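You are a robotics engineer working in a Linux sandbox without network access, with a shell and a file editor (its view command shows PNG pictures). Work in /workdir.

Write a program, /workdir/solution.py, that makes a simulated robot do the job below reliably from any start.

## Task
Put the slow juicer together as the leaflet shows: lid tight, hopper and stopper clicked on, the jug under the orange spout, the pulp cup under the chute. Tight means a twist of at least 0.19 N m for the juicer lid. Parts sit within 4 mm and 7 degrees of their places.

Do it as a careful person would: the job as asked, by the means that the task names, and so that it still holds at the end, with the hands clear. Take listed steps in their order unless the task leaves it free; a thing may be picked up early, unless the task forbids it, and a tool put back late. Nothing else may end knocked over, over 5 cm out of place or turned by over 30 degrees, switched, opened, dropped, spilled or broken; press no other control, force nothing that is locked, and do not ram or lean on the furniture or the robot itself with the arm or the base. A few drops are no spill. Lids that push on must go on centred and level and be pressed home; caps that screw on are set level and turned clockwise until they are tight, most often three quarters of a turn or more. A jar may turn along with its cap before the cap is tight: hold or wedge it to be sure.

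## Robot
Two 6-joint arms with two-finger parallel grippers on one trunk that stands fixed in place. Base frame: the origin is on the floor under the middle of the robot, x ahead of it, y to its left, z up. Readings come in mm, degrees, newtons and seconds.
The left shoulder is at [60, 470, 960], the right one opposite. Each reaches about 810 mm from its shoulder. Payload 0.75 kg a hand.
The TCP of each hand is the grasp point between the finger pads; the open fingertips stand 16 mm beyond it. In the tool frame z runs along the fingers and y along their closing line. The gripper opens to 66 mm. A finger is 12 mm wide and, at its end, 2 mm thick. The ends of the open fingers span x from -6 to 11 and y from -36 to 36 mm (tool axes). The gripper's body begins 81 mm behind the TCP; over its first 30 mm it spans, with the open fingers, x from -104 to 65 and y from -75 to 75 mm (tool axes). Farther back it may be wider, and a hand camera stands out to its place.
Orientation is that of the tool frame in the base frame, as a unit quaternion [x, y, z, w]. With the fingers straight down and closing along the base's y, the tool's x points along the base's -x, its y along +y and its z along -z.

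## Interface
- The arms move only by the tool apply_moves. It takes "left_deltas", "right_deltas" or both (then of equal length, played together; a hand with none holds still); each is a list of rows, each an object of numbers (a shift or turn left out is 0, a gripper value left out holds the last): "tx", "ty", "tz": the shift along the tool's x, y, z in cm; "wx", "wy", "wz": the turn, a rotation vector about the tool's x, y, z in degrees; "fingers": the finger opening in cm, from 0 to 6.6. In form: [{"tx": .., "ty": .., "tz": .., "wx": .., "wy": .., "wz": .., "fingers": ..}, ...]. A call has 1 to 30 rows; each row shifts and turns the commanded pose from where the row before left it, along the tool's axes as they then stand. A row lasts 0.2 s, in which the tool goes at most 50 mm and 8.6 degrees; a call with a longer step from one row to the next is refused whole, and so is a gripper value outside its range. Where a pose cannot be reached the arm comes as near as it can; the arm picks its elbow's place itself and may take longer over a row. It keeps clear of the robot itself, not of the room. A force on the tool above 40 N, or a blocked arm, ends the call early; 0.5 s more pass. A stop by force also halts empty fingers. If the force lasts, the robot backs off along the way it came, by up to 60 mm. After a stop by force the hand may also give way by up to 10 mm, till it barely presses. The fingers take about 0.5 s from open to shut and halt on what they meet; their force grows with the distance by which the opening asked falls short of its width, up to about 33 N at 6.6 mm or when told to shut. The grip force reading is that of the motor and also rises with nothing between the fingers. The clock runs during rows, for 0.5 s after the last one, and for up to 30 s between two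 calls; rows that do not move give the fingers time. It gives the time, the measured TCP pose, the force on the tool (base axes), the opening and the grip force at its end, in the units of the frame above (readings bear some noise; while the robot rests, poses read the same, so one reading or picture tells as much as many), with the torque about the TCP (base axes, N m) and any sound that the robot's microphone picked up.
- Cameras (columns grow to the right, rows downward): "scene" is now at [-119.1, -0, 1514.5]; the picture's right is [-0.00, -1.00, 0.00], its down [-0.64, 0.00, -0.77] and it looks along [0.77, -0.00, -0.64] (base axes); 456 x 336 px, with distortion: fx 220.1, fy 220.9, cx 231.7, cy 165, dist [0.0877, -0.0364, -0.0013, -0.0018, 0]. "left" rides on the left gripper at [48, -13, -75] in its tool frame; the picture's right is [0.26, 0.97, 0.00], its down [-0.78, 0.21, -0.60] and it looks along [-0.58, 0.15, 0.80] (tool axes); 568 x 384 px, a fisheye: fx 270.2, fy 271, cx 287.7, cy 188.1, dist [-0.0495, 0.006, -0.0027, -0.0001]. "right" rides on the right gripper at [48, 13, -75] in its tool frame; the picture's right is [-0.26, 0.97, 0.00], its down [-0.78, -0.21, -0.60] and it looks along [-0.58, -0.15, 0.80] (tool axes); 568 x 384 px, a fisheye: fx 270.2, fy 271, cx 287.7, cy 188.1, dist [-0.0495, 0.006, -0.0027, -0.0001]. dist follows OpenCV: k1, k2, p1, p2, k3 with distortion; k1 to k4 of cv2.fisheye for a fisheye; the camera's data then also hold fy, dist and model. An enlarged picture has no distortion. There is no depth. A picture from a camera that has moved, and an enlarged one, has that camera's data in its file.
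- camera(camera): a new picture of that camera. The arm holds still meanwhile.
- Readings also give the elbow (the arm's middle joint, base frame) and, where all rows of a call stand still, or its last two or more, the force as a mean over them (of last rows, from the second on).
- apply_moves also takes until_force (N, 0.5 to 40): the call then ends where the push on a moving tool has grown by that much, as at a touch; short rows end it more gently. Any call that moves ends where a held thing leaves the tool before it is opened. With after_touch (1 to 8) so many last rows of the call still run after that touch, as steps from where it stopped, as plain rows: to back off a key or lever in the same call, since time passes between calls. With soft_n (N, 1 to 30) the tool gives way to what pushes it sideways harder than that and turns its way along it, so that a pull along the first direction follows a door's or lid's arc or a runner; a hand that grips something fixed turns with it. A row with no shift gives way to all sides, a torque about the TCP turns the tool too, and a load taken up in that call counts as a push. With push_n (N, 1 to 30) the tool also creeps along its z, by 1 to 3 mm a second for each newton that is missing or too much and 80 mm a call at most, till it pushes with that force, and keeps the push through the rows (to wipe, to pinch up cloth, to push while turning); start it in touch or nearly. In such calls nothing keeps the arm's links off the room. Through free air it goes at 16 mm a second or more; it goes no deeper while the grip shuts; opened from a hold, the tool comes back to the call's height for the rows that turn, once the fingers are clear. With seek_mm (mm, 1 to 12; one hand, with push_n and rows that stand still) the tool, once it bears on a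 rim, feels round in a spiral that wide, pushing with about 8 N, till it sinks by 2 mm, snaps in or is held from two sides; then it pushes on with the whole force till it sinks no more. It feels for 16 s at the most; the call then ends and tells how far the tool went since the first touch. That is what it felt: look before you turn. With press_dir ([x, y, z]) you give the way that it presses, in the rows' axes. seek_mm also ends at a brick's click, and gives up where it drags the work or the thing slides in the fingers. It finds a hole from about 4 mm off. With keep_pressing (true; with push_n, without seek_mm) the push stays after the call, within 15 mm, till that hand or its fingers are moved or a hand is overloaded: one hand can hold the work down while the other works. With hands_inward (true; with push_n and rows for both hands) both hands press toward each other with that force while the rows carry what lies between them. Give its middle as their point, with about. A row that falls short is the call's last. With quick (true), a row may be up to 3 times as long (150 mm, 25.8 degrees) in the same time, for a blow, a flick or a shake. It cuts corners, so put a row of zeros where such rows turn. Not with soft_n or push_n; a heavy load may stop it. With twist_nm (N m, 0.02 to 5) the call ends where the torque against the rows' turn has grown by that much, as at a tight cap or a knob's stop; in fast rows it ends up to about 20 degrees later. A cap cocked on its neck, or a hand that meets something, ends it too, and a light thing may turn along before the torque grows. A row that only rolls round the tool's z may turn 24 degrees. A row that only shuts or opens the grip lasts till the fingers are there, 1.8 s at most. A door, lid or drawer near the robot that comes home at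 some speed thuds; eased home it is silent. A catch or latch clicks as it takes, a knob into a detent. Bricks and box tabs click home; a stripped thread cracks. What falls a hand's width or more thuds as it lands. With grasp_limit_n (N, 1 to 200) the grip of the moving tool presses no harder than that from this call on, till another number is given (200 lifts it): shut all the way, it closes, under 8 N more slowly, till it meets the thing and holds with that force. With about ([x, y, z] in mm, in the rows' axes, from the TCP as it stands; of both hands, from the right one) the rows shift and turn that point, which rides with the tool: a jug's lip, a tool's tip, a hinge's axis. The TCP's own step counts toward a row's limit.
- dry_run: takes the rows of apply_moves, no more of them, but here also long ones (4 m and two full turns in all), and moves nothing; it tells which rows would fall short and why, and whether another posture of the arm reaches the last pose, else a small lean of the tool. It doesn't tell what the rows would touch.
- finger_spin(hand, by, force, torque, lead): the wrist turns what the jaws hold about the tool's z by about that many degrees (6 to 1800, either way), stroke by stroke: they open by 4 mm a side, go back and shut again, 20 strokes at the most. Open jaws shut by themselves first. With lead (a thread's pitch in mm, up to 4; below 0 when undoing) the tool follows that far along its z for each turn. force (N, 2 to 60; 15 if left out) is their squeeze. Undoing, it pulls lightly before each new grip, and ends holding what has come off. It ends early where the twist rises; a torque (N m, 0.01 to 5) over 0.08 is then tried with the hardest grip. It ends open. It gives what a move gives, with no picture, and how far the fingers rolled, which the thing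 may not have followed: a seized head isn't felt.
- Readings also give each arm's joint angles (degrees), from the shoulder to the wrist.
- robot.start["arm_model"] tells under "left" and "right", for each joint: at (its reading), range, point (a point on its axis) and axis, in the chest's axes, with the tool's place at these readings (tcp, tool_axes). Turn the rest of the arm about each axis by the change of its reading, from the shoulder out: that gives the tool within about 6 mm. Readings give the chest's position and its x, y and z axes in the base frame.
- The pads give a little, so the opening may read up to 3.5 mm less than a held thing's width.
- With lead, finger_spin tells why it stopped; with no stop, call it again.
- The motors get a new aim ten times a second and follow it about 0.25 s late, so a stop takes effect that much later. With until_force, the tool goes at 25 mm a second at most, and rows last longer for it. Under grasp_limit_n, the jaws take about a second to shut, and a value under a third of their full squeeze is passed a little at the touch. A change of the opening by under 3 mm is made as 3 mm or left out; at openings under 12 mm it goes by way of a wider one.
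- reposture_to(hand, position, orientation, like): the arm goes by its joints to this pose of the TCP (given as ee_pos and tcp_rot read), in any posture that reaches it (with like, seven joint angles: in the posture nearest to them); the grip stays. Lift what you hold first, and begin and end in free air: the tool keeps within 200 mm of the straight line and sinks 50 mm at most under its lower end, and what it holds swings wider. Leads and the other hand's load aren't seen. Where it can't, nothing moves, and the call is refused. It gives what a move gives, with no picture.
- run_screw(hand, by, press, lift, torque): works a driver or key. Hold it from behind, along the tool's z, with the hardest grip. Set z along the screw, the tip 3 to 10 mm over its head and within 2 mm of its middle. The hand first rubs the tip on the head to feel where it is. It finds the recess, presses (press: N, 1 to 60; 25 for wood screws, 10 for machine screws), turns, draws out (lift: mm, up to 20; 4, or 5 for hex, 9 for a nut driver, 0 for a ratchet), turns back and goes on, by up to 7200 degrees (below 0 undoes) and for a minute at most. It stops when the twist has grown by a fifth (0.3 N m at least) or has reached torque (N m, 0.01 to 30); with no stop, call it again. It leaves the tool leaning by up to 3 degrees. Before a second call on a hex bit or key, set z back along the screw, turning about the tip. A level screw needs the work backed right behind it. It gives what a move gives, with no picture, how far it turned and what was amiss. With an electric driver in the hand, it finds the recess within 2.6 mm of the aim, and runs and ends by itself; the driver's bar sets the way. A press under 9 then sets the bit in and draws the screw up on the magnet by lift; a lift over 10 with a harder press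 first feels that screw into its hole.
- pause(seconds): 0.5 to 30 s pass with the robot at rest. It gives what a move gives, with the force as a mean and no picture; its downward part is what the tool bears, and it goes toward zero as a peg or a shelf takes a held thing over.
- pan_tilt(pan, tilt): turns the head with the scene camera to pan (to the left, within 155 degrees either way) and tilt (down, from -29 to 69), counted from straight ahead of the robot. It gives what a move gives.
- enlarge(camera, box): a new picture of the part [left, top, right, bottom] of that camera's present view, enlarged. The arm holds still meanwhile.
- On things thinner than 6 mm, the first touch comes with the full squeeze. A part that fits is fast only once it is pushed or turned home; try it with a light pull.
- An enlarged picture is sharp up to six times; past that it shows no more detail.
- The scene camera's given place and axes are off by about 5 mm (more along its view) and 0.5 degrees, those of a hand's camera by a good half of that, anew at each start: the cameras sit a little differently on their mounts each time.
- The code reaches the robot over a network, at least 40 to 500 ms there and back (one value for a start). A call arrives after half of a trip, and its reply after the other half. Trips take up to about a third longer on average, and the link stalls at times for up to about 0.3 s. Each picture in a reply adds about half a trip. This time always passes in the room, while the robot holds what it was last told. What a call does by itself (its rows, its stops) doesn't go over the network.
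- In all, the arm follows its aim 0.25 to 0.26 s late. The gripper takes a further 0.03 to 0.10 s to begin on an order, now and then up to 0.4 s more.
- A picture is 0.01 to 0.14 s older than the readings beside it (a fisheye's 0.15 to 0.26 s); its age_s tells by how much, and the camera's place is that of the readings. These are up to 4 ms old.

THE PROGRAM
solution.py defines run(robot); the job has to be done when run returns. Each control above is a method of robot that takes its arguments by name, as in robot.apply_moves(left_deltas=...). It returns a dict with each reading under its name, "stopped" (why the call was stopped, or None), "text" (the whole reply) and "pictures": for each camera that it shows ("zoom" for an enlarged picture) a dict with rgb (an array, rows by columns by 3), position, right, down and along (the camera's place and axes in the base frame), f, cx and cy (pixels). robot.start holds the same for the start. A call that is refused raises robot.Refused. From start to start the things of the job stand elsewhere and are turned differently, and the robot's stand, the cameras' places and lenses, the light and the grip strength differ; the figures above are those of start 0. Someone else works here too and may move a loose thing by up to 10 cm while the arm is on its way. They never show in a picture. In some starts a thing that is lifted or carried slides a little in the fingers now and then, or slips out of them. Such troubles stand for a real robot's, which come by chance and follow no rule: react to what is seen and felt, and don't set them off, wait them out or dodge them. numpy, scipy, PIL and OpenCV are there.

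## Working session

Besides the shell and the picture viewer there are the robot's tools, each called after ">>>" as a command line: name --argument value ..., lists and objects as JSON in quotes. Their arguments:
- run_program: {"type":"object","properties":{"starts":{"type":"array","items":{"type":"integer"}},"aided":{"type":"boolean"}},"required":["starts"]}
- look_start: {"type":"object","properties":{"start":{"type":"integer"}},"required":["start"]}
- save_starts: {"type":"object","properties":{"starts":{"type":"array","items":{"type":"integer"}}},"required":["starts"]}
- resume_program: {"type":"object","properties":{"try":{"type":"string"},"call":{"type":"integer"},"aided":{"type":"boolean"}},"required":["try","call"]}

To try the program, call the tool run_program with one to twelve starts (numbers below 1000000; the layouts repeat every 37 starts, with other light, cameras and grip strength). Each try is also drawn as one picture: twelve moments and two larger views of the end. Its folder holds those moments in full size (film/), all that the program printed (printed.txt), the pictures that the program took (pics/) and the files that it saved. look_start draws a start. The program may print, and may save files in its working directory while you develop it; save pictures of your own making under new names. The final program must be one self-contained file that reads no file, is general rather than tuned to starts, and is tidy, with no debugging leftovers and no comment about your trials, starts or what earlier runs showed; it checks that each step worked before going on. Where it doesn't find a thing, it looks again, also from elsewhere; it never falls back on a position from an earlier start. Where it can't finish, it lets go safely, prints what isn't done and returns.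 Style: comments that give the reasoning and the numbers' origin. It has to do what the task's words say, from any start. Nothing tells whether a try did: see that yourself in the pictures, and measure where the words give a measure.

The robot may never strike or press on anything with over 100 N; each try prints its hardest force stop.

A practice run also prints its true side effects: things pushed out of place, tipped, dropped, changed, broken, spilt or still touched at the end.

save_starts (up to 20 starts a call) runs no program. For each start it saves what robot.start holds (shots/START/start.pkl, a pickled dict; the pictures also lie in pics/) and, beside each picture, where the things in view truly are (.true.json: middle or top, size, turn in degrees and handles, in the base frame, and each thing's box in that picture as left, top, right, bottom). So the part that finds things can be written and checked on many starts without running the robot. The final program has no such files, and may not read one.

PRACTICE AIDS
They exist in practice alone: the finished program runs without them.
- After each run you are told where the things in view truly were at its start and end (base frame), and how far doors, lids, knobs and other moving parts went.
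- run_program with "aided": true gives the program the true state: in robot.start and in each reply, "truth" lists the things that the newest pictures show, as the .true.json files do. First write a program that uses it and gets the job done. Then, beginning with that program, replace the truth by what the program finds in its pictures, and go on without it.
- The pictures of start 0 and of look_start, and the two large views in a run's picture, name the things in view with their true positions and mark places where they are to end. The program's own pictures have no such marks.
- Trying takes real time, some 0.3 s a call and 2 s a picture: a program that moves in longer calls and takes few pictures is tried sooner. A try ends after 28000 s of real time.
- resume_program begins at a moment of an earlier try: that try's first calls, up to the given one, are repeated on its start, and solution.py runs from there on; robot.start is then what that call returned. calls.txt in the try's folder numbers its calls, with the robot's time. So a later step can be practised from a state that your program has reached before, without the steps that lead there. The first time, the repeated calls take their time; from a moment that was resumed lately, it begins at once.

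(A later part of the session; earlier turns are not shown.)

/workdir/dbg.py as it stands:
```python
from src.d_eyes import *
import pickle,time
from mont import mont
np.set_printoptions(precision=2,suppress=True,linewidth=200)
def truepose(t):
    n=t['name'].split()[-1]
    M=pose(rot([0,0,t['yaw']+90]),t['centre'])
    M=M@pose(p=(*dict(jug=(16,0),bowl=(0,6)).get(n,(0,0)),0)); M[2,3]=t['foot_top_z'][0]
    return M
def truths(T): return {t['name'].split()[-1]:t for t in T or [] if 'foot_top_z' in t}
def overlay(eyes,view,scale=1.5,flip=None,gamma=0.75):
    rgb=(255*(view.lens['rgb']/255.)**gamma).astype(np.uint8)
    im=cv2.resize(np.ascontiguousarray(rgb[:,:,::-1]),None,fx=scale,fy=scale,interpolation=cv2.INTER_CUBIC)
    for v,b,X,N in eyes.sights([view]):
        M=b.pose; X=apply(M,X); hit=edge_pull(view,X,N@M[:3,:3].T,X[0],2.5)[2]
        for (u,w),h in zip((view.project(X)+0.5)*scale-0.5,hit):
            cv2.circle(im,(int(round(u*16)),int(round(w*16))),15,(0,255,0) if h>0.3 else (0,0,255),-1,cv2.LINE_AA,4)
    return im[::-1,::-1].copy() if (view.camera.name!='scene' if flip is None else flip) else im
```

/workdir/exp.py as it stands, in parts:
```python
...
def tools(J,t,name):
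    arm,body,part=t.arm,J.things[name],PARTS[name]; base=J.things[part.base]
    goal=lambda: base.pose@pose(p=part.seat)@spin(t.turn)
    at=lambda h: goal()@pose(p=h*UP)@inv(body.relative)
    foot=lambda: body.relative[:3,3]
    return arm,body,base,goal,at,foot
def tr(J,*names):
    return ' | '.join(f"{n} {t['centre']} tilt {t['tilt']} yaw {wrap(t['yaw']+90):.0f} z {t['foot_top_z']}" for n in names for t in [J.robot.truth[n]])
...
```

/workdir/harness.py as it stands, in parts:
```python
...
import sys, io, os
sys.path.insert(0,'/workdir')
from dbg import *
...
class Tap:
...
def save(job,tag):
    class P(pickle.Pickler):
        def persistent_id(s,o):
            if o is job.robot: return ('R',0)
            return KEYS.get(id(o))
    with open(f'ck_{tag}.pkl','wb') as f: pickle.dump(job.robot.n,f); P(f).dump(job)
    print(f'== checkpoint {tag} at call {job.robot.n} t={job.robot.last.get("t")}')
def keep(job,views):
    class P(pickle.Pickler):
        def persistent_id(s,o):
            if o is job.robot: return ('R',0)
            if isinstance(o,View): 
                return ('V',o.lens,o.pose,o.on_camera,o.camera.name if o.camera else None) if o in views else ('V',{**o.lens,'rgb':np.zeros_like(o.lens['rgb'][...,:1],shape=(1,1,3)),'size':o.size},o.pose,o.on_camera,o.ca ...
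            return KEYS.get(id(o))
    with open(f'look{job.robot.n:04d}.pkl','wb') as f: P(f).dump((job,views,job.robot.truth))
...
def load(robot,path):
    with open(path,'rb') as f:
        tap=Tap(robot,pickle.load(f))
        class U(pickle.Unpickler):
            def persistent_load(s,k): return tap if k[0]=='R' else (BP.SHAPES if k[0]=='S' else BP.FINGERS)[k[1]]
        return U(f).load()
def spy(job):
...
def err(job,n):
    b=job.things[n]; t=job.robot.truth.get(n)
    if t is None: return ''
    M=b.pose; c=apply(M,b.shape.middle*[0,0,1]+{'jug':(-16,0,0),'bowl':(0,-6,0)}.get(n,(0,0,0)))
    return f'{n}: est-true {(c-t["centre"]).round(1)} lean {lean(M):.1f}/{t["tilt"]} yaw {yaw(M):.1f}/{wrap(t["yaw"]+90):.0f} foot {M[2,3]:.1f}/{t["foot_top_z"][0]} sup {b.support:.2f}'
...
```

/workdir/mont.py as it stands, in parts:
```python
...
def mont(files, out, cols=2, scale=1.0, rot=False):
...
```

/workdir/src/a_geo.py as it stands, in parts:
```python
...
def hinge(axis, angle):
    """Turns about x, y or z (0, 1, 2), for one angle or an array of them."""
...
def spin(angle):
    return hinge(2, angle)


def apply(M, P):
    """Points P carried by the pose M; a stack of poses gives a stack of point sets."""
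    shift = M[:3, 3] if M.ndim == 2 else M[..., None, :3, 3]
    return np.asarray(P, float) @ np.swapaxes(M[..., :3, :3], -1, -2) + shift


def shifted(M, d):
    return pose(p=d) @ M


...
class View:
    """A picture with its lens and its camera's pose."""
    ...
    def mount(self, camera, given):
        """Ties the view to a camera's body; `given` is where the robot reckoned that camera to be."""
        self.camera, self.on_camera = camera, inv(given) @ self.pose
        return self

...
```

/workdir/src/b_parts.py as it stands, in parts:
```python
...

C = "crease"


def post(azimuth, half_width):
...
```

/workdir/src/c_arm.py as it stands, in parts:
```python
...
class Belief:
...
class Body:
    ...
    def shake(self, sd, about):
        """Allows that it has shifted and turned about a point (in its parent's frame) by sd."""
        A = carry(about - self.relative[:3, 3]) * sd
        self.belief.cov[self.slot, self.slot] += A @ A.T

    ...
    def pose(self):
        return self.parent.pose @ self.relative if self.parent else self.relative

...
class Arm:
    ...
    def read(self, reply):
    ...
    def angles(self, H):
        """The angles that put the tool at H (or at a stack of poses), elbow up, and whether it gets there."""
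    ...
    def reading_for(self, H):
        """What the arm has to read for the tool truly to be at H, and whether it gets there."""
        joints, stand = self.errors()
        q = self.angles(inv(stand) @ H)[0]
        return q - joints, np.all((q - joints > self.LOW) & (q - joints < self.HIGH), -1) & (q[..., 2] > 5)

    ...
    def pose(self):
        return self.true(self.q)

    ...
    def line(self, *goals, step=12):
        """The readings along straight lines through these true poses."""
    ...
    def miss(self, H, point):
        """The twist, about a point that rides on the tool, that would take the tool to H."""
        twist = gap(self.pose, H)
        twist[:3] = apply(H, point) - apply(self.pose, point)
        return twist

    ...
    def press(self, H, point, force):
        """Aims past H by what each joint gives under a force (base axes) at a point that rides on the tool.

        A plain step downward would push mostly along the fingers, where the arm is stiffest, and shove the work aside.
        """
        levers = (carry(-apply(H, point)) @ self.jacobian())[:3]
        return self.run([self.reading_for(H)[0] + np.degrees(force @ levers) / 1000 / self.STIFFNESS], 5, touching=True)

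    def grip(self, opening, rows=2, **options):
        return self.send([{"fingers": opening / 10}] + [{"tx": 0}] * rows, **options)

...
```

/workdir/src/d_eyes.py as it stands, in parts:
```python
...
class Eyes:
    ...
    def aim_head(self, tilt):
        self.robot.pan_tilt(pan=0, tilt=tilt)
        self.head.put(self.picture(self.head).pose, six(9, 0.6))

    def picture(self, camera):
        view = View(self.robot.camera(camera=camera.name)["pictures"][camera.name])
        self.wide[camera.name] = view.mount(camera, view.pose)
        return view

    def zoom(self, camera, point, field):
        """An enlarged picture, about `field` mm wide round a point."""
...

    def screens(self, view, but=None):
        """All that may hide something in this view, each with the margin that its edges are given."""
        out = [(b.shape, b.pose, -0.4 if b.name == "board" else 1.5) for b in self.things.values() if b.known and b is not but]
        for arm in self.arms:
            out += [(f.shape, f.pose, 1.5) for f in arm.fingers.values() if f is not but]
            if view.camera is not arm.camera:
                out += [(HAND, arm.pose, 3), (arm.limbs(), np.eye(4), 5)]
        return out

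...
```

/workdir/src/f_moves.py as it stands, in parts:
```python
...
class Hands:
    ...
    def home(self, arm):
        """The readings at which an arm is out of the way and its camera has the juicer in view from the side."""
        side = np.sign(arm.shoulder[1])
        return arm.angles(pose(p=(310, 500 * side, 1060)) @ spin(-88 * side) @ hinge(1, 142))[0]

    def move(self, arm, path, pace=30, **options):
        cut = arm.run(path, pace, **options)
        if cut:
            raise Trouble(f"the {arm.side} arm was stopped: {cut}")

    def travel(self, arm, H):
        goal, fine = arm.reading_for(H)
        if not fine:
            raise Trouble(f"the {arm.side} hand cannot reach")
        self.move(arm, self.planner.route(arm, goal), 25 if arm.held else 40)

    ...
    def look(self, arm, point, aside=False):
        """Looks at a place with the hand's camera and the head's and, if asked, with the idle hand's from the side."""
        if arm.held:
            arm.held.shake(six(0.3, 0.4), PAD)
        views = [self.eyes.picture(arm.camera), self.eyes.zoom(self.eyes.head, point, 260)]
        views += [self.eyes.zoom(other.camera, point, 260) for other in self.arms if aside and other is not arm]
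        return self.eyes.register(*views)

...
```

```bash
cd /workdir; cat > solution.py <<'E'
import sys; sys.path.insert(0,'/workdir')
from exp import *
def run(robot):
    J=load(robot,'/workdir/runs/020_start1/ck_down.pkl'); spy(J)
    class S: start=pickle.load(open('/workdir/shots/1/start.pkl','rb'))
    for a in J.arms:
        b=Arm(S,a.side,Belief()); a.sense,a.zero=b.sense,b.zero
    L,R=J.arms; t=J.t
    arm,body,base,goal,at,foot=tools(J,t,'hopper')
    arm.press(arm.pose,foot(),-5*UP); print(arm.miss(at(0),foot()))
    arm.grip(14,3); body.put(body.pose,six(1,1)); arm.held=None
    J.move(arm,arm.line(shifted(arm.pose,30*UP)),10)
    arm.grip(66); J.look(arm,body.pose[:3,3],True); print(err(J,'hopper'),tr(J,'hopper'))
    P=np.array([11,0,-4.]); top=lambda: apply(body.pose,(0,0,50))
    az=np.degrees(np.arctan2(*(top()-arm.shoulder)[1::-1]))
    H=lambda h: pose(p=top()+h*UP)@spin(az)@hinge(1,180-45)@pose(p=-P)
    print(arm.reading_for(H(0)))
    J.travel(arm,H(35)); J.look(arm,body.pose[:3,3],True); J.move(arm,arm.line(H(6)),8); print(arm.miss(H(0),P)); J.look(arm,body.pose[:3,3],True)
    save(J,'wedge')
    for f in (3,8,13,18,23,28,33):
        G=H(-arm.miss(H(0),P)[2]) if f>3 else H(0)
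        print(arm.press(G,P,-f*UP)); heard='heard' in arm.reply['text']; J.eyes.zoom(J.eyes.head,body.pose[:3,3],260)
        print(f,J.robot.n,arm.miss(H(0),P),arm.force,arm.opening,tr(J,'hopper','lid','motor'))
        if heard: break
    J.look(arm,body.pose[:3,3],True)
    J.move(arm,arm.line(H(40)),10,touching=True); body.shake(six(1,1),body.pose[:3,3]); J.look(arm,body.pose[:3,3],True)
    print(err(J,'hopper'),tr(J,'hopper'))
    save(J,'pressed')
E
```

```text
(no output)
```

>>> resume_program --try "020_start1" --call 470 --aided true

```text
start 1: the program crashed; ended at 716 s after 7 calls; force stops 0; side effects: none; picture: runs/024_start1/film.png
truly, at the start (base frame, mm): juice jug middle [420.0, -268.0, 803.0], turned -113.0 degrees; froth sieve middle [424.0, -51.0, 772.0], turned 87.0 degrees; pulp cup middle [391.0, 450.0, 807.0], turned -90.0 degrees; juicer bowl middle [604.0, 119.0, 796.0], turned -90.0 degrees; wiper cage middle [604.0, 315.0, 788.0], turned -90.0 degrees; juicer strainer middle [604.0, 455.0, 791.0], turned -90.0 degrees; juicer auger middle [486.0, 490.0, 794.0], turned 32.0 degrees; juicer pusher middle [402.0, 366.0, 807.0], turned 73.0 degrees; spout stopper middle [376.0, 533.0, 759.0], turned 28.0 degrees; juicer lid middle [604.0, -95.0, 794.0], turned -90.0 degrees; juicer hopper middle [569.0, -258.0, 782.0], turned 144.0 degrees; juicer motor middle [421.0, 120.0, 838.0], turned -90.0 degrees; long bamboo board middle [506.0, 120.0, 751.0], turned -90.0 degrees
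truly, at the end (base frame, mm): juice jug middle [420.0, -268.0, 803.0], turned -113.0 degrees; froth sieve middle [424.0, -51.0, 772.0], turned 87.0 degrees; pulp cup middle [445.0, 412.0, 807.0], turned -100.0 degrees; juicer bowl middle [421.0, 114.0, 921.0], turned -93.0 degrees; wiper cage middle [421.0, 121.0, 921.0], turned -94.0 degrees; juicer strainer middle [420.0, 120.0, 924.0], turned -148.0 degrees; juicer pusher middle [402.0, 366.0, 807.0], turned 73.0 degrees; spout stopper middle [376.0, 533.0, 759.0], turned 28.0 degrees; juicer lid middle [421.0, 120.0, 983.0], turned -22.0 degrees; juicer hopper middle [421.0, 120.0, 1032.0], turned 104.0 degrees; juicer motor middle [421.0, 120.0, 838.0], turned -90.0 degrees; long bamboo board middle [506.0, 120.0, 751.0], turned -90.0 degrees
[ 0.5  -0.34 -4.01  0.11 -0.35  0.21]
hopper: est-true [-0.2 -0.7  0.9] lean 0.1/0 yaw -166.1/-166 foot 1007.9/1007.0 sup 0.73 hopper [421.0, 120.0, 1032.0] tilt 0 yaw -166 z [1007.0, 1057.0]
(array([59.55, 66.63, -0.27, -1.16, 66.87,  2.23]), np.False_)
Traceback (most recent call last):
  File "solution.py", line 18, in run
    J.travel(arm,H(35)); J.look(arm,body.pose[:3,3],True); J.move(arm,arm.line(H(6)),8); print(arm.miss(H(0),P)); J.look(arm,body.pose[:3,3],True)
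    ~~~~~~~~^^^^^^^^^^^
  File "/workdir/src/f_moves.py", line 27, in travel
    raise Trouble(f"the {arm.side} hand cannot reach")
src.c_arm.Trouble: the right hand cannot reach
```

```bash
cd /workdir; cut -c1-260 runs/024_start1/printed.txt; ls runs/024_start1/*.jpg
```

```text
[ 0.5  -0.34 -4.01  0.11 -0.35  0.21]
hopper: est-true [-0.2 -0.7  0.9] lean 0.1/0 yaw -166.1/-166 foot 1007.9/1007.0 sup 0.73 hopper [421.0, 120.0, 1032.0] tilt 0 yaw -166 z [1007.0, 1057.0]
(array([59.55, 66.63, -0.27, -1.16, 66.87,  2.23]), np.False_)
Traceback (most recent call last):
  File "solution.py", line 18, in run
    J.travel(arm,H(35)); J.look(arm,body.pose[:3,3],True); J.move(arm,arm.line(H(6)),8); print(arm.miss(H(0),P)); J.look(arm,body.pose[:3,3],True)
    ~~~~~~~~^^^^^^^^^^^
  File "/workdir/src/f_moves.py", line 27, in travel
    raise Trouble(f"the {arm.side} hand cannot reach")
src.c_arm.Trouble: the right hand cannot reach
runs/024_start1/v0477.jpg
```

```bash
cd /workdir; sed -i 's/^    P=np.array(\[11,0,-4.\]);/    J.rest(R); arm=L; arm.grip(66)\n    P=np.array([11,0,-4.]);/; s/hinge(1,180-45)/hinge(1,180-35)/' solution.py
```

```text
(no output)
```

>>> resume_program --try "020_start1" --call 470 --aided true

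```text
start 1: the program ran to its end; ended at 753 s after 32 calls; force stops 0; side effects: none; picture: runs/025_start1/film.png
truly, at the start (base frame, mm): juice jug middle [420.0, -268.0, 803.0], turned -113.0 degrees; froth sieve middle [424.0, -51.0, 772.0], turned 87.0 degrees; pulp cup middle [391.0, 450.0, 807.0], turned -90.0 degrees; juicer bowl middle [604.0, 119.0, 796.0], turned -90.0 degrees; wiper cage middle [604.0, 315.0, 788.0], turned -90.0 degrees; juicer strainer middle [604.0, 455.0, 791.0], turned -90.0 degrees; juicer auger middle [486.0, 490.0, 794.0], turned 32.0 degrees; juicer pusher middle [402.0, 366.0, 807.0], turned 73.0 degrees; spout stopper middle [376.0, 533.0, 759.0], turned 28.0 degrees; juicer lid middle [604.0, -95.0, 794.0], turned -90.0 degrees; juicer hopper middle [569.0, -258.0, 782.0], turned 144.0 degrees; juicer motor middle [421.0, 120.0, 838.0], turned -90.0 degrees; long bamboo board middle [506.0, 120.0, 751.0], turned -90.0 degrees
truly, at the end (base frame, mm): juice jug middle [420.0, -268.0, 803.0], turned -113.0 degrees; froth sieve middle [424.0, -51.0, 772.0], turned 87.0 degrees; pulp cup middle [445.0, 413.0, 807.0], turned -100.0 degrees; juicer bowl middle [421.0, 114.0, 921.0], turned -93.0 degrees; wiper cage middle [421.0, 121.0, 921.0], turned -93.0 degrees; juicer strainer middle [420.0, 120.0, 924.0], turned -148.0 degrees; juicer auger middle [421.0, 120.0, 929.0], turned -30.0 degrees; juicer pusher middle [402.0, 366.0, 807.0], turned 73.0 degrees; spout stopper middle [376.0, 533.0, 759.0], turned 28.0 degrees; juicer lid middle [421.0, 120.0, 983.0], turned -22.0 degrees; juicer hopper middle [421.0, 120.0, 1031.0], turned 104.0 degrees; juicer motor middle [421.0, 120.0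, 838.0], turned -90.0 degrees; long bamboo board middle [506.0, 120.0, 751.0], turned -90.0 degrees
[ 0.26 -0.4  -3.41  0.05 -0.33  0.29]
hopper: est-true [-0.1 -0.5  0.9] lean 0.1/0 yaw -166.1/-166 foot 1007.9/1007.0 sup 0.73 hopper [421.0, 120.0, 1032.0] tilt 0 yaw -166 z [1007.0, 1057.0]
(array([-43.65,  22.08,  72.05,   2.5 ,  55.46,   3.43]), np.True_)
[ 1.23 -0.28 -4.84 -0.3  -0.15  0.2 ]
== checkpoint wedge at call 487 t=735.6
None
3 489 [ 0.21  0.45 -0.18  0.34  0.11 -0.08] [ 2.1 -1.7 11.6] 65.4 hopper [422.0, 120.0, 1032.0] tilt 0 yaw -166 z [1007.0, 1057.0] | lid [421.0, 120.0, 983.0] tilt 0 yaw 68 z [946.0, 1020.0] | motor [421.0, 120.0, 838.0] tilt 0 yaw 0 z [757.0, 919.0]
None
8 491 [0.19 0.2  0.03 0.29 0.22 0.06] [ 0.5 -2.4 14.5] 65.2 hopper [422.0, 120.0, 1032.0] tilt 0 yaw -166 z [1007.0, 1057.0] | lid [421.0, 120.0, 983.0] tilt 0 yaw 68 z [946.0, 1020.0] | motor [421.0, 120.0, 838.0] tilt 0 yaw 0 z [757.0, 919.0]
None
13 493 [ 0.39 -0.55  0.44  0.01  0.21 -0.03] [ 0.2 -0.9 17.4] 65.0 hopper [421.0, 121.0, 1031.0] tilt 1 yaw -166 z [1006.0, 1057.0] | lid [421.0, 120.0, 983.0] tilt 0 yaw 68 z [946.0, 1020.0] | motor [421.0, 120.0, 838.0] tilt 0 yaw 0 z [757.0, 919.0]
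   [494] apply_moves None ['heard: snap']
None
18 495 [ 1.   -0.99  1.08  0.08 -0.05  0.2 ] [ 4.4 -4.7 23.7] 64.8 hopper [421.0, 121.0, 1031.0] tilt 0 yaw -167 z [1005.0, 1056.0] | lid [421.0, 120.0, 983.0] tilt 0 yaw 68 z [946.0, 1020.0] | motor [421.0, 120.0, 838.0] tilt 0 yaw 0 z [757.0, 919.0]
hopper: est-true [ 0.2 -1.   0.6] lean 0.2/0 yaw -166.1/-166 foot 1006.6/1006.0 sup 0.79 hopper [421.0, 120.0, 1031.0] tilt 0 yaw -166 z [1006.0, 1056.0]
== checkpoint pressed at call 502 t=751.6
```

```bash
cd /workdir; cut -c1-260 runs/025_start1/printed.txt; ls runs/025_start1/*.jpg
```

```text
[ 0.26 -0.4  -3.41  0.05 -0.33  0.29]
hopper: est-true [-0.1 -0.5  0.9] lean 0.1/0 yaw -166.1/-166 foot 1007.9/1007.0 sup 0.73 hopper [421.0, 120.0, 1032.0] tilt 0 yaw -166 z [1007.0, 1057.0]
(array([-43.65,  22.08,  72.05,   2.5 ,  55.46,   3.43]), np.True_)
[ 1.23 -0.28 -4.84 -0.3  -0.15  0.2 ]
== checkpoint wedge at call 487 t=735.6
None
3 489 [ 0.21  0.45 -0.18  0.34  0.11 -0.08] [ 2.1 -1.7 11.6] 65.4 hopper [422.0, 120.0, 1032.0] tilt 0 yaw -166 z [1007.0, 1057.0] | lid [421.0, 120.0, 983.0] tilt 0 yaw 68 z [946.0, 1020.0] | motor [421.0, 120.0, 838.0] tilt 0 yaw 0 z [757.0, 919.0]
None
8 491 [0.19 0.2  0.03 0.29 0.22 0.06] [ 0.5 -2.4 14.5] 65.2 hopper [422.0, 120.0, 1032.0] tilt 0 yaw -166 z [1007.0, 1057.0] | lid [421.0, 120.0, 983.0] tilt 0 yaw 68 z [946.0, 1020.0] | motor [421.0, 120.0, 838.0] tilt 0 yaw 0 z [757.0, 919.0]
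None
13 493 [ 0.39 -0.55  0.44  0.01  0.21 -0.03] [ 0.2 -0.9 17.4] 65.0 hopper [421.0, 121.0, 1031.0] tilt 1 yaw -166 z [1006.0, 1057.0] | lid [421.0, 120.0, 983.0] tilt 0 yaw 68 z [946.0, 1020.0] | motor [421.0, 120.0, 838.0] tilt 0 yaw 0 z [757.0, 919.0]
   [494] apply_moves None ['heard: snap']
None
18 495 [ 1.   -0.99  1.08  0.08 -0.05  0.2 ] [ 4.4 -4.7 23.7] 64.8 hopper [421.0, 121.0, 1031.0] tilt 0 yaw -167 z [1005.0, 1056.0] | lid [421.0, 120.0, 983.0] tilt 0 yaw 68 z [946.0, 1020.0] | motor [421.0, 120.0, 838.0] tilt 0 yaw 0 z [757.0, 919.0]
hopper: est-true [ 0.2 -1.   0.6] lean 0.2/0 yaw -166.1/-166 foot 1006.6/1006.0 sup 0.79 hopper [421.0, 120.0, 1031.0] tilt 0 yaw -166 z [1006.0, 1056.0]
== checkpoint pressed at call 502 t=751.6
runs/025_start1/v0477.jpg
runs/025_start1/v0483.jpg
runs/025_start1/v0487.jpg
runs/025_start1/v0498.jpg
runs/025_start1/v0502.jpg
```

```bash
cd /workdir
cat > solution.py <<'E'
import sys; sys.path.insert(0,'/workdir')
from exp import *
def run(robot):
    J=Hands(Tap(robot)); L,R=J.arms; robot=J.robot; E=J.eyes
    for a in J.arms: a.grip(66); J.move(a,[J.home(a)],40)
    E.aim_head(55)
    views=[E.wide['scene']]
    for y in (-450,-150,150,450):
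        for x in (400,640): views.append(E.zoom(E.head,np.array([x,y,790.]),400))
    for a in J.arms:
        views.append(E.picture(a.camera)); s=np.sign(a.shoulder[1])
        for p in ((400,330*s,780),(620,330*s,780),(500,60*s,780)): views.append(E.zoom(a.camera,np.array(p,float),400))
    keep(J,views)
    mont([v.lens['rgb'][:,:,::-1].copy() for v in views],'survey.jpg',5)
E
cat mont.py
```

```text
import sys, cv2, numpy as np
def mont(files, out, cols=2, scale=1.0, rot=False):
    ims=[cv2.imread(f) if isinstance(f,str) else f for f in files]
    ims=[cv2.resize(i,None,fx=scale,fy=scale,interpolation=cv2.INTER_CUBIC if scale>1 else cv2.INTER_AREA) for i in ims]
    if rot: ims=[i[::-1,::-1].copy() for i in ims]
    for i,f in zip(ims,files):
        if isinstance(f,str): cv2.putText(i,f.split('/')[-1][:-4],(3,12),0,0.45,(0,255,255),1)
    h=max(i.shape[0] for i in ims); w=max(i.shape[1] for i in ims)
    rows=(len(ims)+cols-1)//cols
    M=np.zeros((rows*h,cols*w,3),np.uint8)
    for k,i in enumerate(ims):
        M[k//cols*h:k//cols*h+i.shape[0],k%cols*w:k%cols*w+i.shape[1]]=i
    cv2.imwrite(out,M)
if __name__=='__main__':
    mont(sys.argv[4:],sys.argv[1],int(sys.argv[2]),float(sys.argv[3]))
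```

>>> run_program --starts '[2,4]' --aided true

```text
start 2: the program ran to its end; ended at 20 s after 22 calls; force stops 0; side effects: none; picture: runs/026_start2/film.png
truly, at the start (base frame, mm): juice jug middle [401.0, -458.0, 803.0], turned -47.0 degrees; froth sieve middle [455.0, -255.0, 772.0], turned -171.0 degrees; pulp cup middle [393.0, 314.0, 807.0], turned -33.0 degrees; juicer bowl middle [654.0, -81.0, 796.0], turned -90.0 degrees; wiper cage middle [668.0, 109.0, 788.0], turned -95.0 degrees; juicer strainer middle [646.0, 307.0, 791.0], turned 71.0 degrees; juicer auger middle [526.0, 142.0, 794.0], turned -90.0 degrees; juicer pusher middle [428.0, 142.0, 807.0], turned -90.0 degrees; spout stopper middle [500.0, 342.0, 757.0], turned -4.0 degrees; juicer lid middle [633.0, -282.0, 794.0], turned -90.0 degrees; juicer hopper middle [665.0, -460.0, 782.0], turned 17.0 degrees; juicer motor middle [471.0, -80.0, 838.0], turned -90.0 degrees; long bamboo board middle [556.0, -80.0, 751.0], turned -90.0 degrees
truly, at the end (base frame, mm): juice jug middle [401.0, -458.0, 803.0], turned -47.0 degrees; froth sieve middle [455.0, -255.0, 772.0], turned -171.0 degrees; pulp cup middle [393.0, 314.0, 807.0], turned -33.0 degrees; juicer bowl middle [654.0, -81.0, 796.0], turned -90.0 degrees; wiper cage middle [668.0, 109.0, 788.0], turned -95.0 degrees; juicer strainer middle [646.0, 307.0, 791.0], turned 71.0 degrees; juicer auger middle [526.0, 142.0, 794.0], turned -90.0 degrees; juicer pusher middle [428.0, 142.0, 807.0], turned -90.0 degrees; spout stopper middle [500.0, 342.0, 757.0], turned -4.0 degrees; juicer lid middle [633.0, -282.0, 794.0], turned -90.0 degrees; juicer hopper middle [665.0, -460.0, 782.0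], turned 17.0 degrees

start 4: the program ran to its end; ended at 25 s after 22 calls; force stops 0; side effects: none; picture: runs/026_start4/film.png
truly, at the start (base frame, mm): juice jug middle [448.0, -361.0, 803.0], turned 0.0 degrees; froth sieve middle [479.0, -241.0, 772.0], turned -11.0 degrees; pulp cup middle [365.0, 309.0, 803.0], turned 70.0 degrees; juicer bowl middle [654.0, -31.0, 796.0], turned -90.0 degrees; wiper cage middle [654.0, 165.0, 788.0], turned -90.0 degrees; juicer strainer middle [721.0, 365.0, 787.0], turned -117.0 degrees; juicer auger middle [520.0, 402.0, 782.0], turned -85.0 degrees; juicer pusher middle [425.0, 213.0, 807.0], turned 141.0 degrees; spout stopper middle [522.0, 203.0, 771.0], turned -112.0 degrees; juicer lid middle [654.0, -245.0, 794.0], turned -90.0 degrees; juicer hopper middle [572.0, -391.0, 782.0], turned -149.0 degrees; juicer motor middle [471.0, -30.0, 838.0], turned -90.0 degrees; long bamboo board middle [556.0, -30.0, 751.0], turned -90.0 degrees
truly, at the end (base frame, mm): juice jug middle [448.0, -361.0, 803.0], turned 0.0 degrees; froth sieve middle [479.0, -241.0, 772.0], turned -11.0 degrees; pulp cup middle [365.0, 309.0, 803.0], turned 70.0 degrees; juicer bowl middle [654.0, -31.0, 796.0], turned -90.0 degrees; wiper cage middle [654.0, 165.0, 788.0], turned -90.0 degrees; juicer strainer middle [721.0, 365.0, 787.0], turned -117.0 degrees; juicer auger middle [520.0, 402.0, 782.0], turned -85.0 degrees; juicer pusher middle [425.0, 213.0, 807.0], turned 141.0 degrees; spout stopper middle [522.0, 203.0, 771.0], turned -112.0 degrees; juicer lid middle [654.0, -245.0, 794.0], turned -90.0 degrees; juicer hopper middle [572.0, -391.0, 782.0], turned -149.0 degrees
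```

View /workdir/runs/026_start2/survey.jpg

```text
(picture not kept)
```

View /workdir/runs/026_start4/survey.jpg

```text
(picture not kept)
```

```bash
cd /workdir; python3 - <<'E'
s=open('src/d_eyes.py').read()
s=s.replace('''    def screens(self, view, but=None):''','''    def panorama(self):
        """All of the table that the arms reach in one picture, pieced together from enlarged ones."""
        def matrix(lens):
            return (np.array([[lens["f"], 0, lens["cx"]], [0, lens["f"], lens["cy"]], [0, 0, 1]])
                    @ [lens["right"], lens["down"], lens["along"]])

        lens = {key: self.wide["scene"].lens[key] for key in ("position", "right", "down", "along")}
        lens.update(f=800, cx=700, cy=340)
        total = np.zeros((540, 1400, 4), np.float32)
        for x, y in itertools.product((370, 680), (-540, -180, 180, 540)):
            tile = self.zoom(self.head, np.array([x, y, TABLE + 40]), 520)
            fade = np.outer(*[np.hanning(n) for n in tile.size[::-1]])[..., None]  # a seam would look like an edge
            total += cv2.warpPerspective(np.float32(np.dstack([tile.lens["rgb"] * fade, fade])),
                                         matrix(lens) @ np.linalg.inv(matrix(tile.lens)), total.shape[1::-1])
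        lens["rgb"] = total[..., :3] / np.maximum(total[..., 3:], 1e-9)
        return View(lens).mount(self.head, self.head.local)

    def screens(self, view, but=None):''')
open('src/d_eyes.py','w').write(s)
s=open('src/b_parts.py').read()
s=s.replace('''C = "crease"
''','''C = "crease"
TABLE = 745  # the height of the table's top
''')
open('src/b_parts.py','w').write(s)
s=open('harness.py').read()
s=s.replace('''return ('V',o.lens,o.pose''','''return ('V',{**o.lens,'rgb':np.uint8(np.round(o.lens['rgb']))},o.pose''')
open('harness.py','w').write(s)
E
cat > solution.py <<'E'
import sys; sys.path.insert(0,'/workdir')
from exp import *
def run(robot):
    J=Hands(Tap(robot)); L,R=J.arms; robot=J.robot; E=J.eyes
    for a in J.arms: a.grip(66); J.move(a,[J.home(a)],40)
    E.aim_head(55)
    views=[E.panorama()]+[E.picture(a.camera) for a in J.arms]
    keep(J,views); cv2.imwrite('pano.jpg',views[0].lens['rgb'][:,:,::-1])
    for a in J.arms:
        s=np.sign(a.shoulder[1])
        J.move(a,[a.angles(pose(p=(480,330*s,1060))@hinge(1,160))[0]],40)
    views=[E.picture(a.camera) for a in J.arms]
    keep(J,views); mont([v.lens['rgb'][:,:,::-1].copy() for v in views],'above.jpg',2)
E
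```

```text
(no output)
```

>>> run_program --starts '[7]' --aided true

```text
start 7: the program ran to its end; ended at 32 s after 20 calls; force stops 0; side effects: none; picture: runs/027_start7/film.png
truly, at the start (base frame, mm): juice jug middle [420.0, -307.0, 803.0], turned -25.0 degrees; froth sieve middle [343.0, -105.0, 772.0], turned -44.0 degrees; pulp cup middle [471.0, 304.0, 807.0], turned -98.0 degrees; juicer bowl middle [604.0, 69.0, 796.0], turned -90.0 degrees; wiper cage middle [604.0, 265.0, 788.0], turned -90.0 degrees; juicer strainer middle [617.0, 487.0, 787.0], turned -152.0 degrees; juicer auger middle [364.0, 300.0, 794.0], turned -109.0 degrees; juicer pusher middle [411.0, 540.0, 771.0], turned -33.0 degrees; spout stopper middle [481.0, 466.0, 771.0], turned -111.0 degrees; juicer lid middle [604.0, -145.0, 794.0], turned -90.0 degrees; juicer hopper middle [608.0, -309.0, 782.0], turned 15.0 degrees; juicer motor middle [421.0, 70.0, 838.0], turned -90.0 degrees; long bamboo board middle [506.0, 70.0, 751.0], turned -90.0 degrees
truly, at the end (base frame, mm): juice jug middle [420.0, -307.0, 803.0], turned -25.0 degrees; froth sieve middle [343.0, -105.0, 772.0], turned -44.0 degrees; pulp cup middle [471.0, 304.0, 807.0], turned -98.0 degrees; juicer bowl middle [604.0, 69.0, 796.0], turned -90.0 degrees; wiper cage middle [604.0, 265.0, 788.0], turned -90.0 degrees; juicer strainer middle [617.0, 487.0, 787.0], turned -152.0 degrees; juicer auger middle [364.0, 300.0, 794.0], turned -109.0 degrees; juicer pusher middle [411.0, 540.0, 771.0], turned -33.0 degrees; spout stopper middle [481.0, 466.0, 771.0], turned -111.0 degrees; juicer lid middle [604.0, -145.0, 794.0], turned -90.0 degrees; juicer hopper middle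 [608.0, -309.0, 782.0], turned 15.0 degrees; juicer motor middle [421.0, 70.0, 838.0], turned -90.0 degrees; long bamboo board middle [506.0, 70.0, 751.0], turned -90.0 degrees; green towel middle [761.0, -468.0, 766.0], its own corners [[801.0, -557.0, 746.0], [726.0, -555.0, 749.0], [671.0, -526.0, 748.0], [799.0, -392.0, 747.0]], 21% lying open
[ WARN:0@17.724] global loadsave.cpp:1063 imwrite_ Unsupported depth image for selected encoder is fallbacked to CV_8U.
```

```bash
cd /workdir; python3 mont.py tmp/a.png 1 0.8 runs/027_start7/pano.jpg runs/027_start7/above.jpg
```

```text
(no output)
```

View /workdir/tmp/a.png

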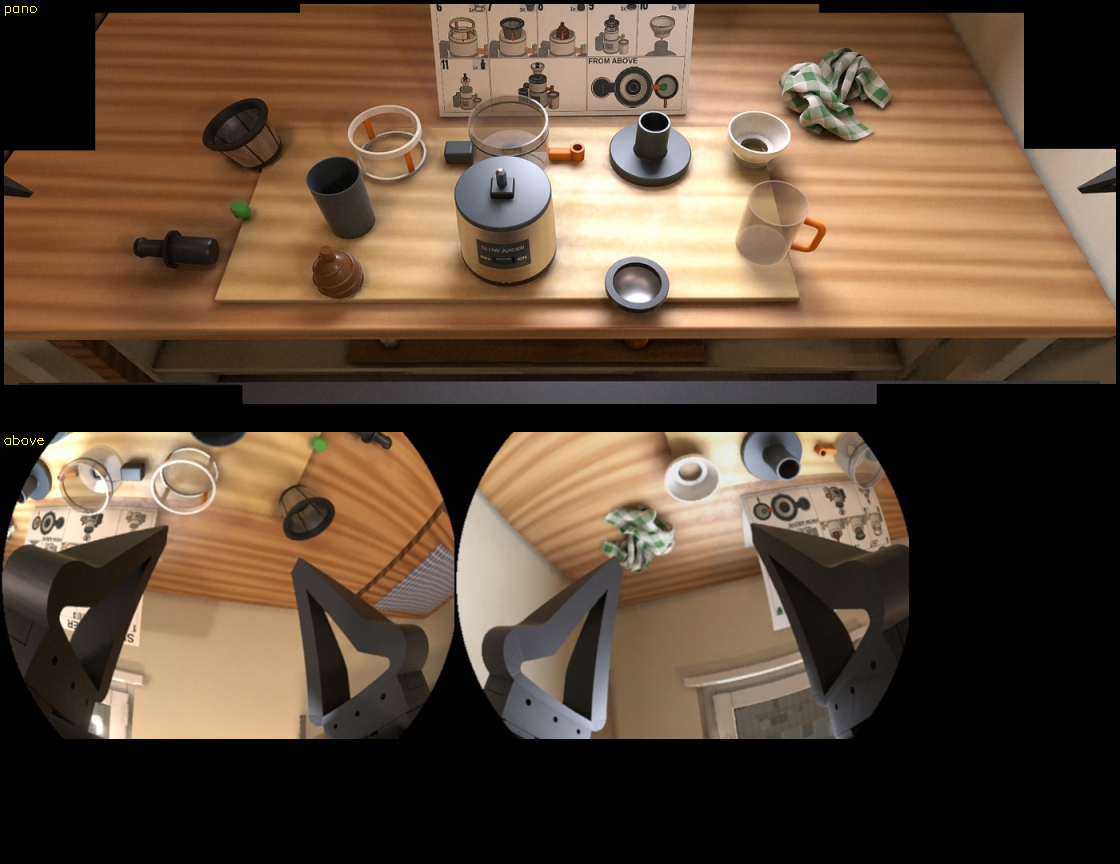

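```bash
cd /workdir; ls; wc -l src/*.py *.py
```

```text
__pycache__
ba.py
ba2.py
dbg.py
dev.py
exp.py
fitarm.py
fitfinger.py
harness.py
lst.py
models0.py
mont.py
override.py
ovl.py
pics
runs
shots
show.py
solution.py
src
start0
tmp
  414 src/a_geo.py
   96 src/b_parts.py
  287 src/c_arm.py
  183 src/d_eyes.py
  159 src/e_plan.py
   47 src/f_moves.py
   73 ba.py
   84 ba2.py
   18 dbg.py
  108 dev.py
   58 exp.py
   41 fitarm.py
   74 fitfinger.py
   98 harness.py
   11 lst.py
   40 models0.py
   15 mont.py
    6 override.py
   34 ovl.py
    7 show.py
   13 solution.py
 1866 total
```

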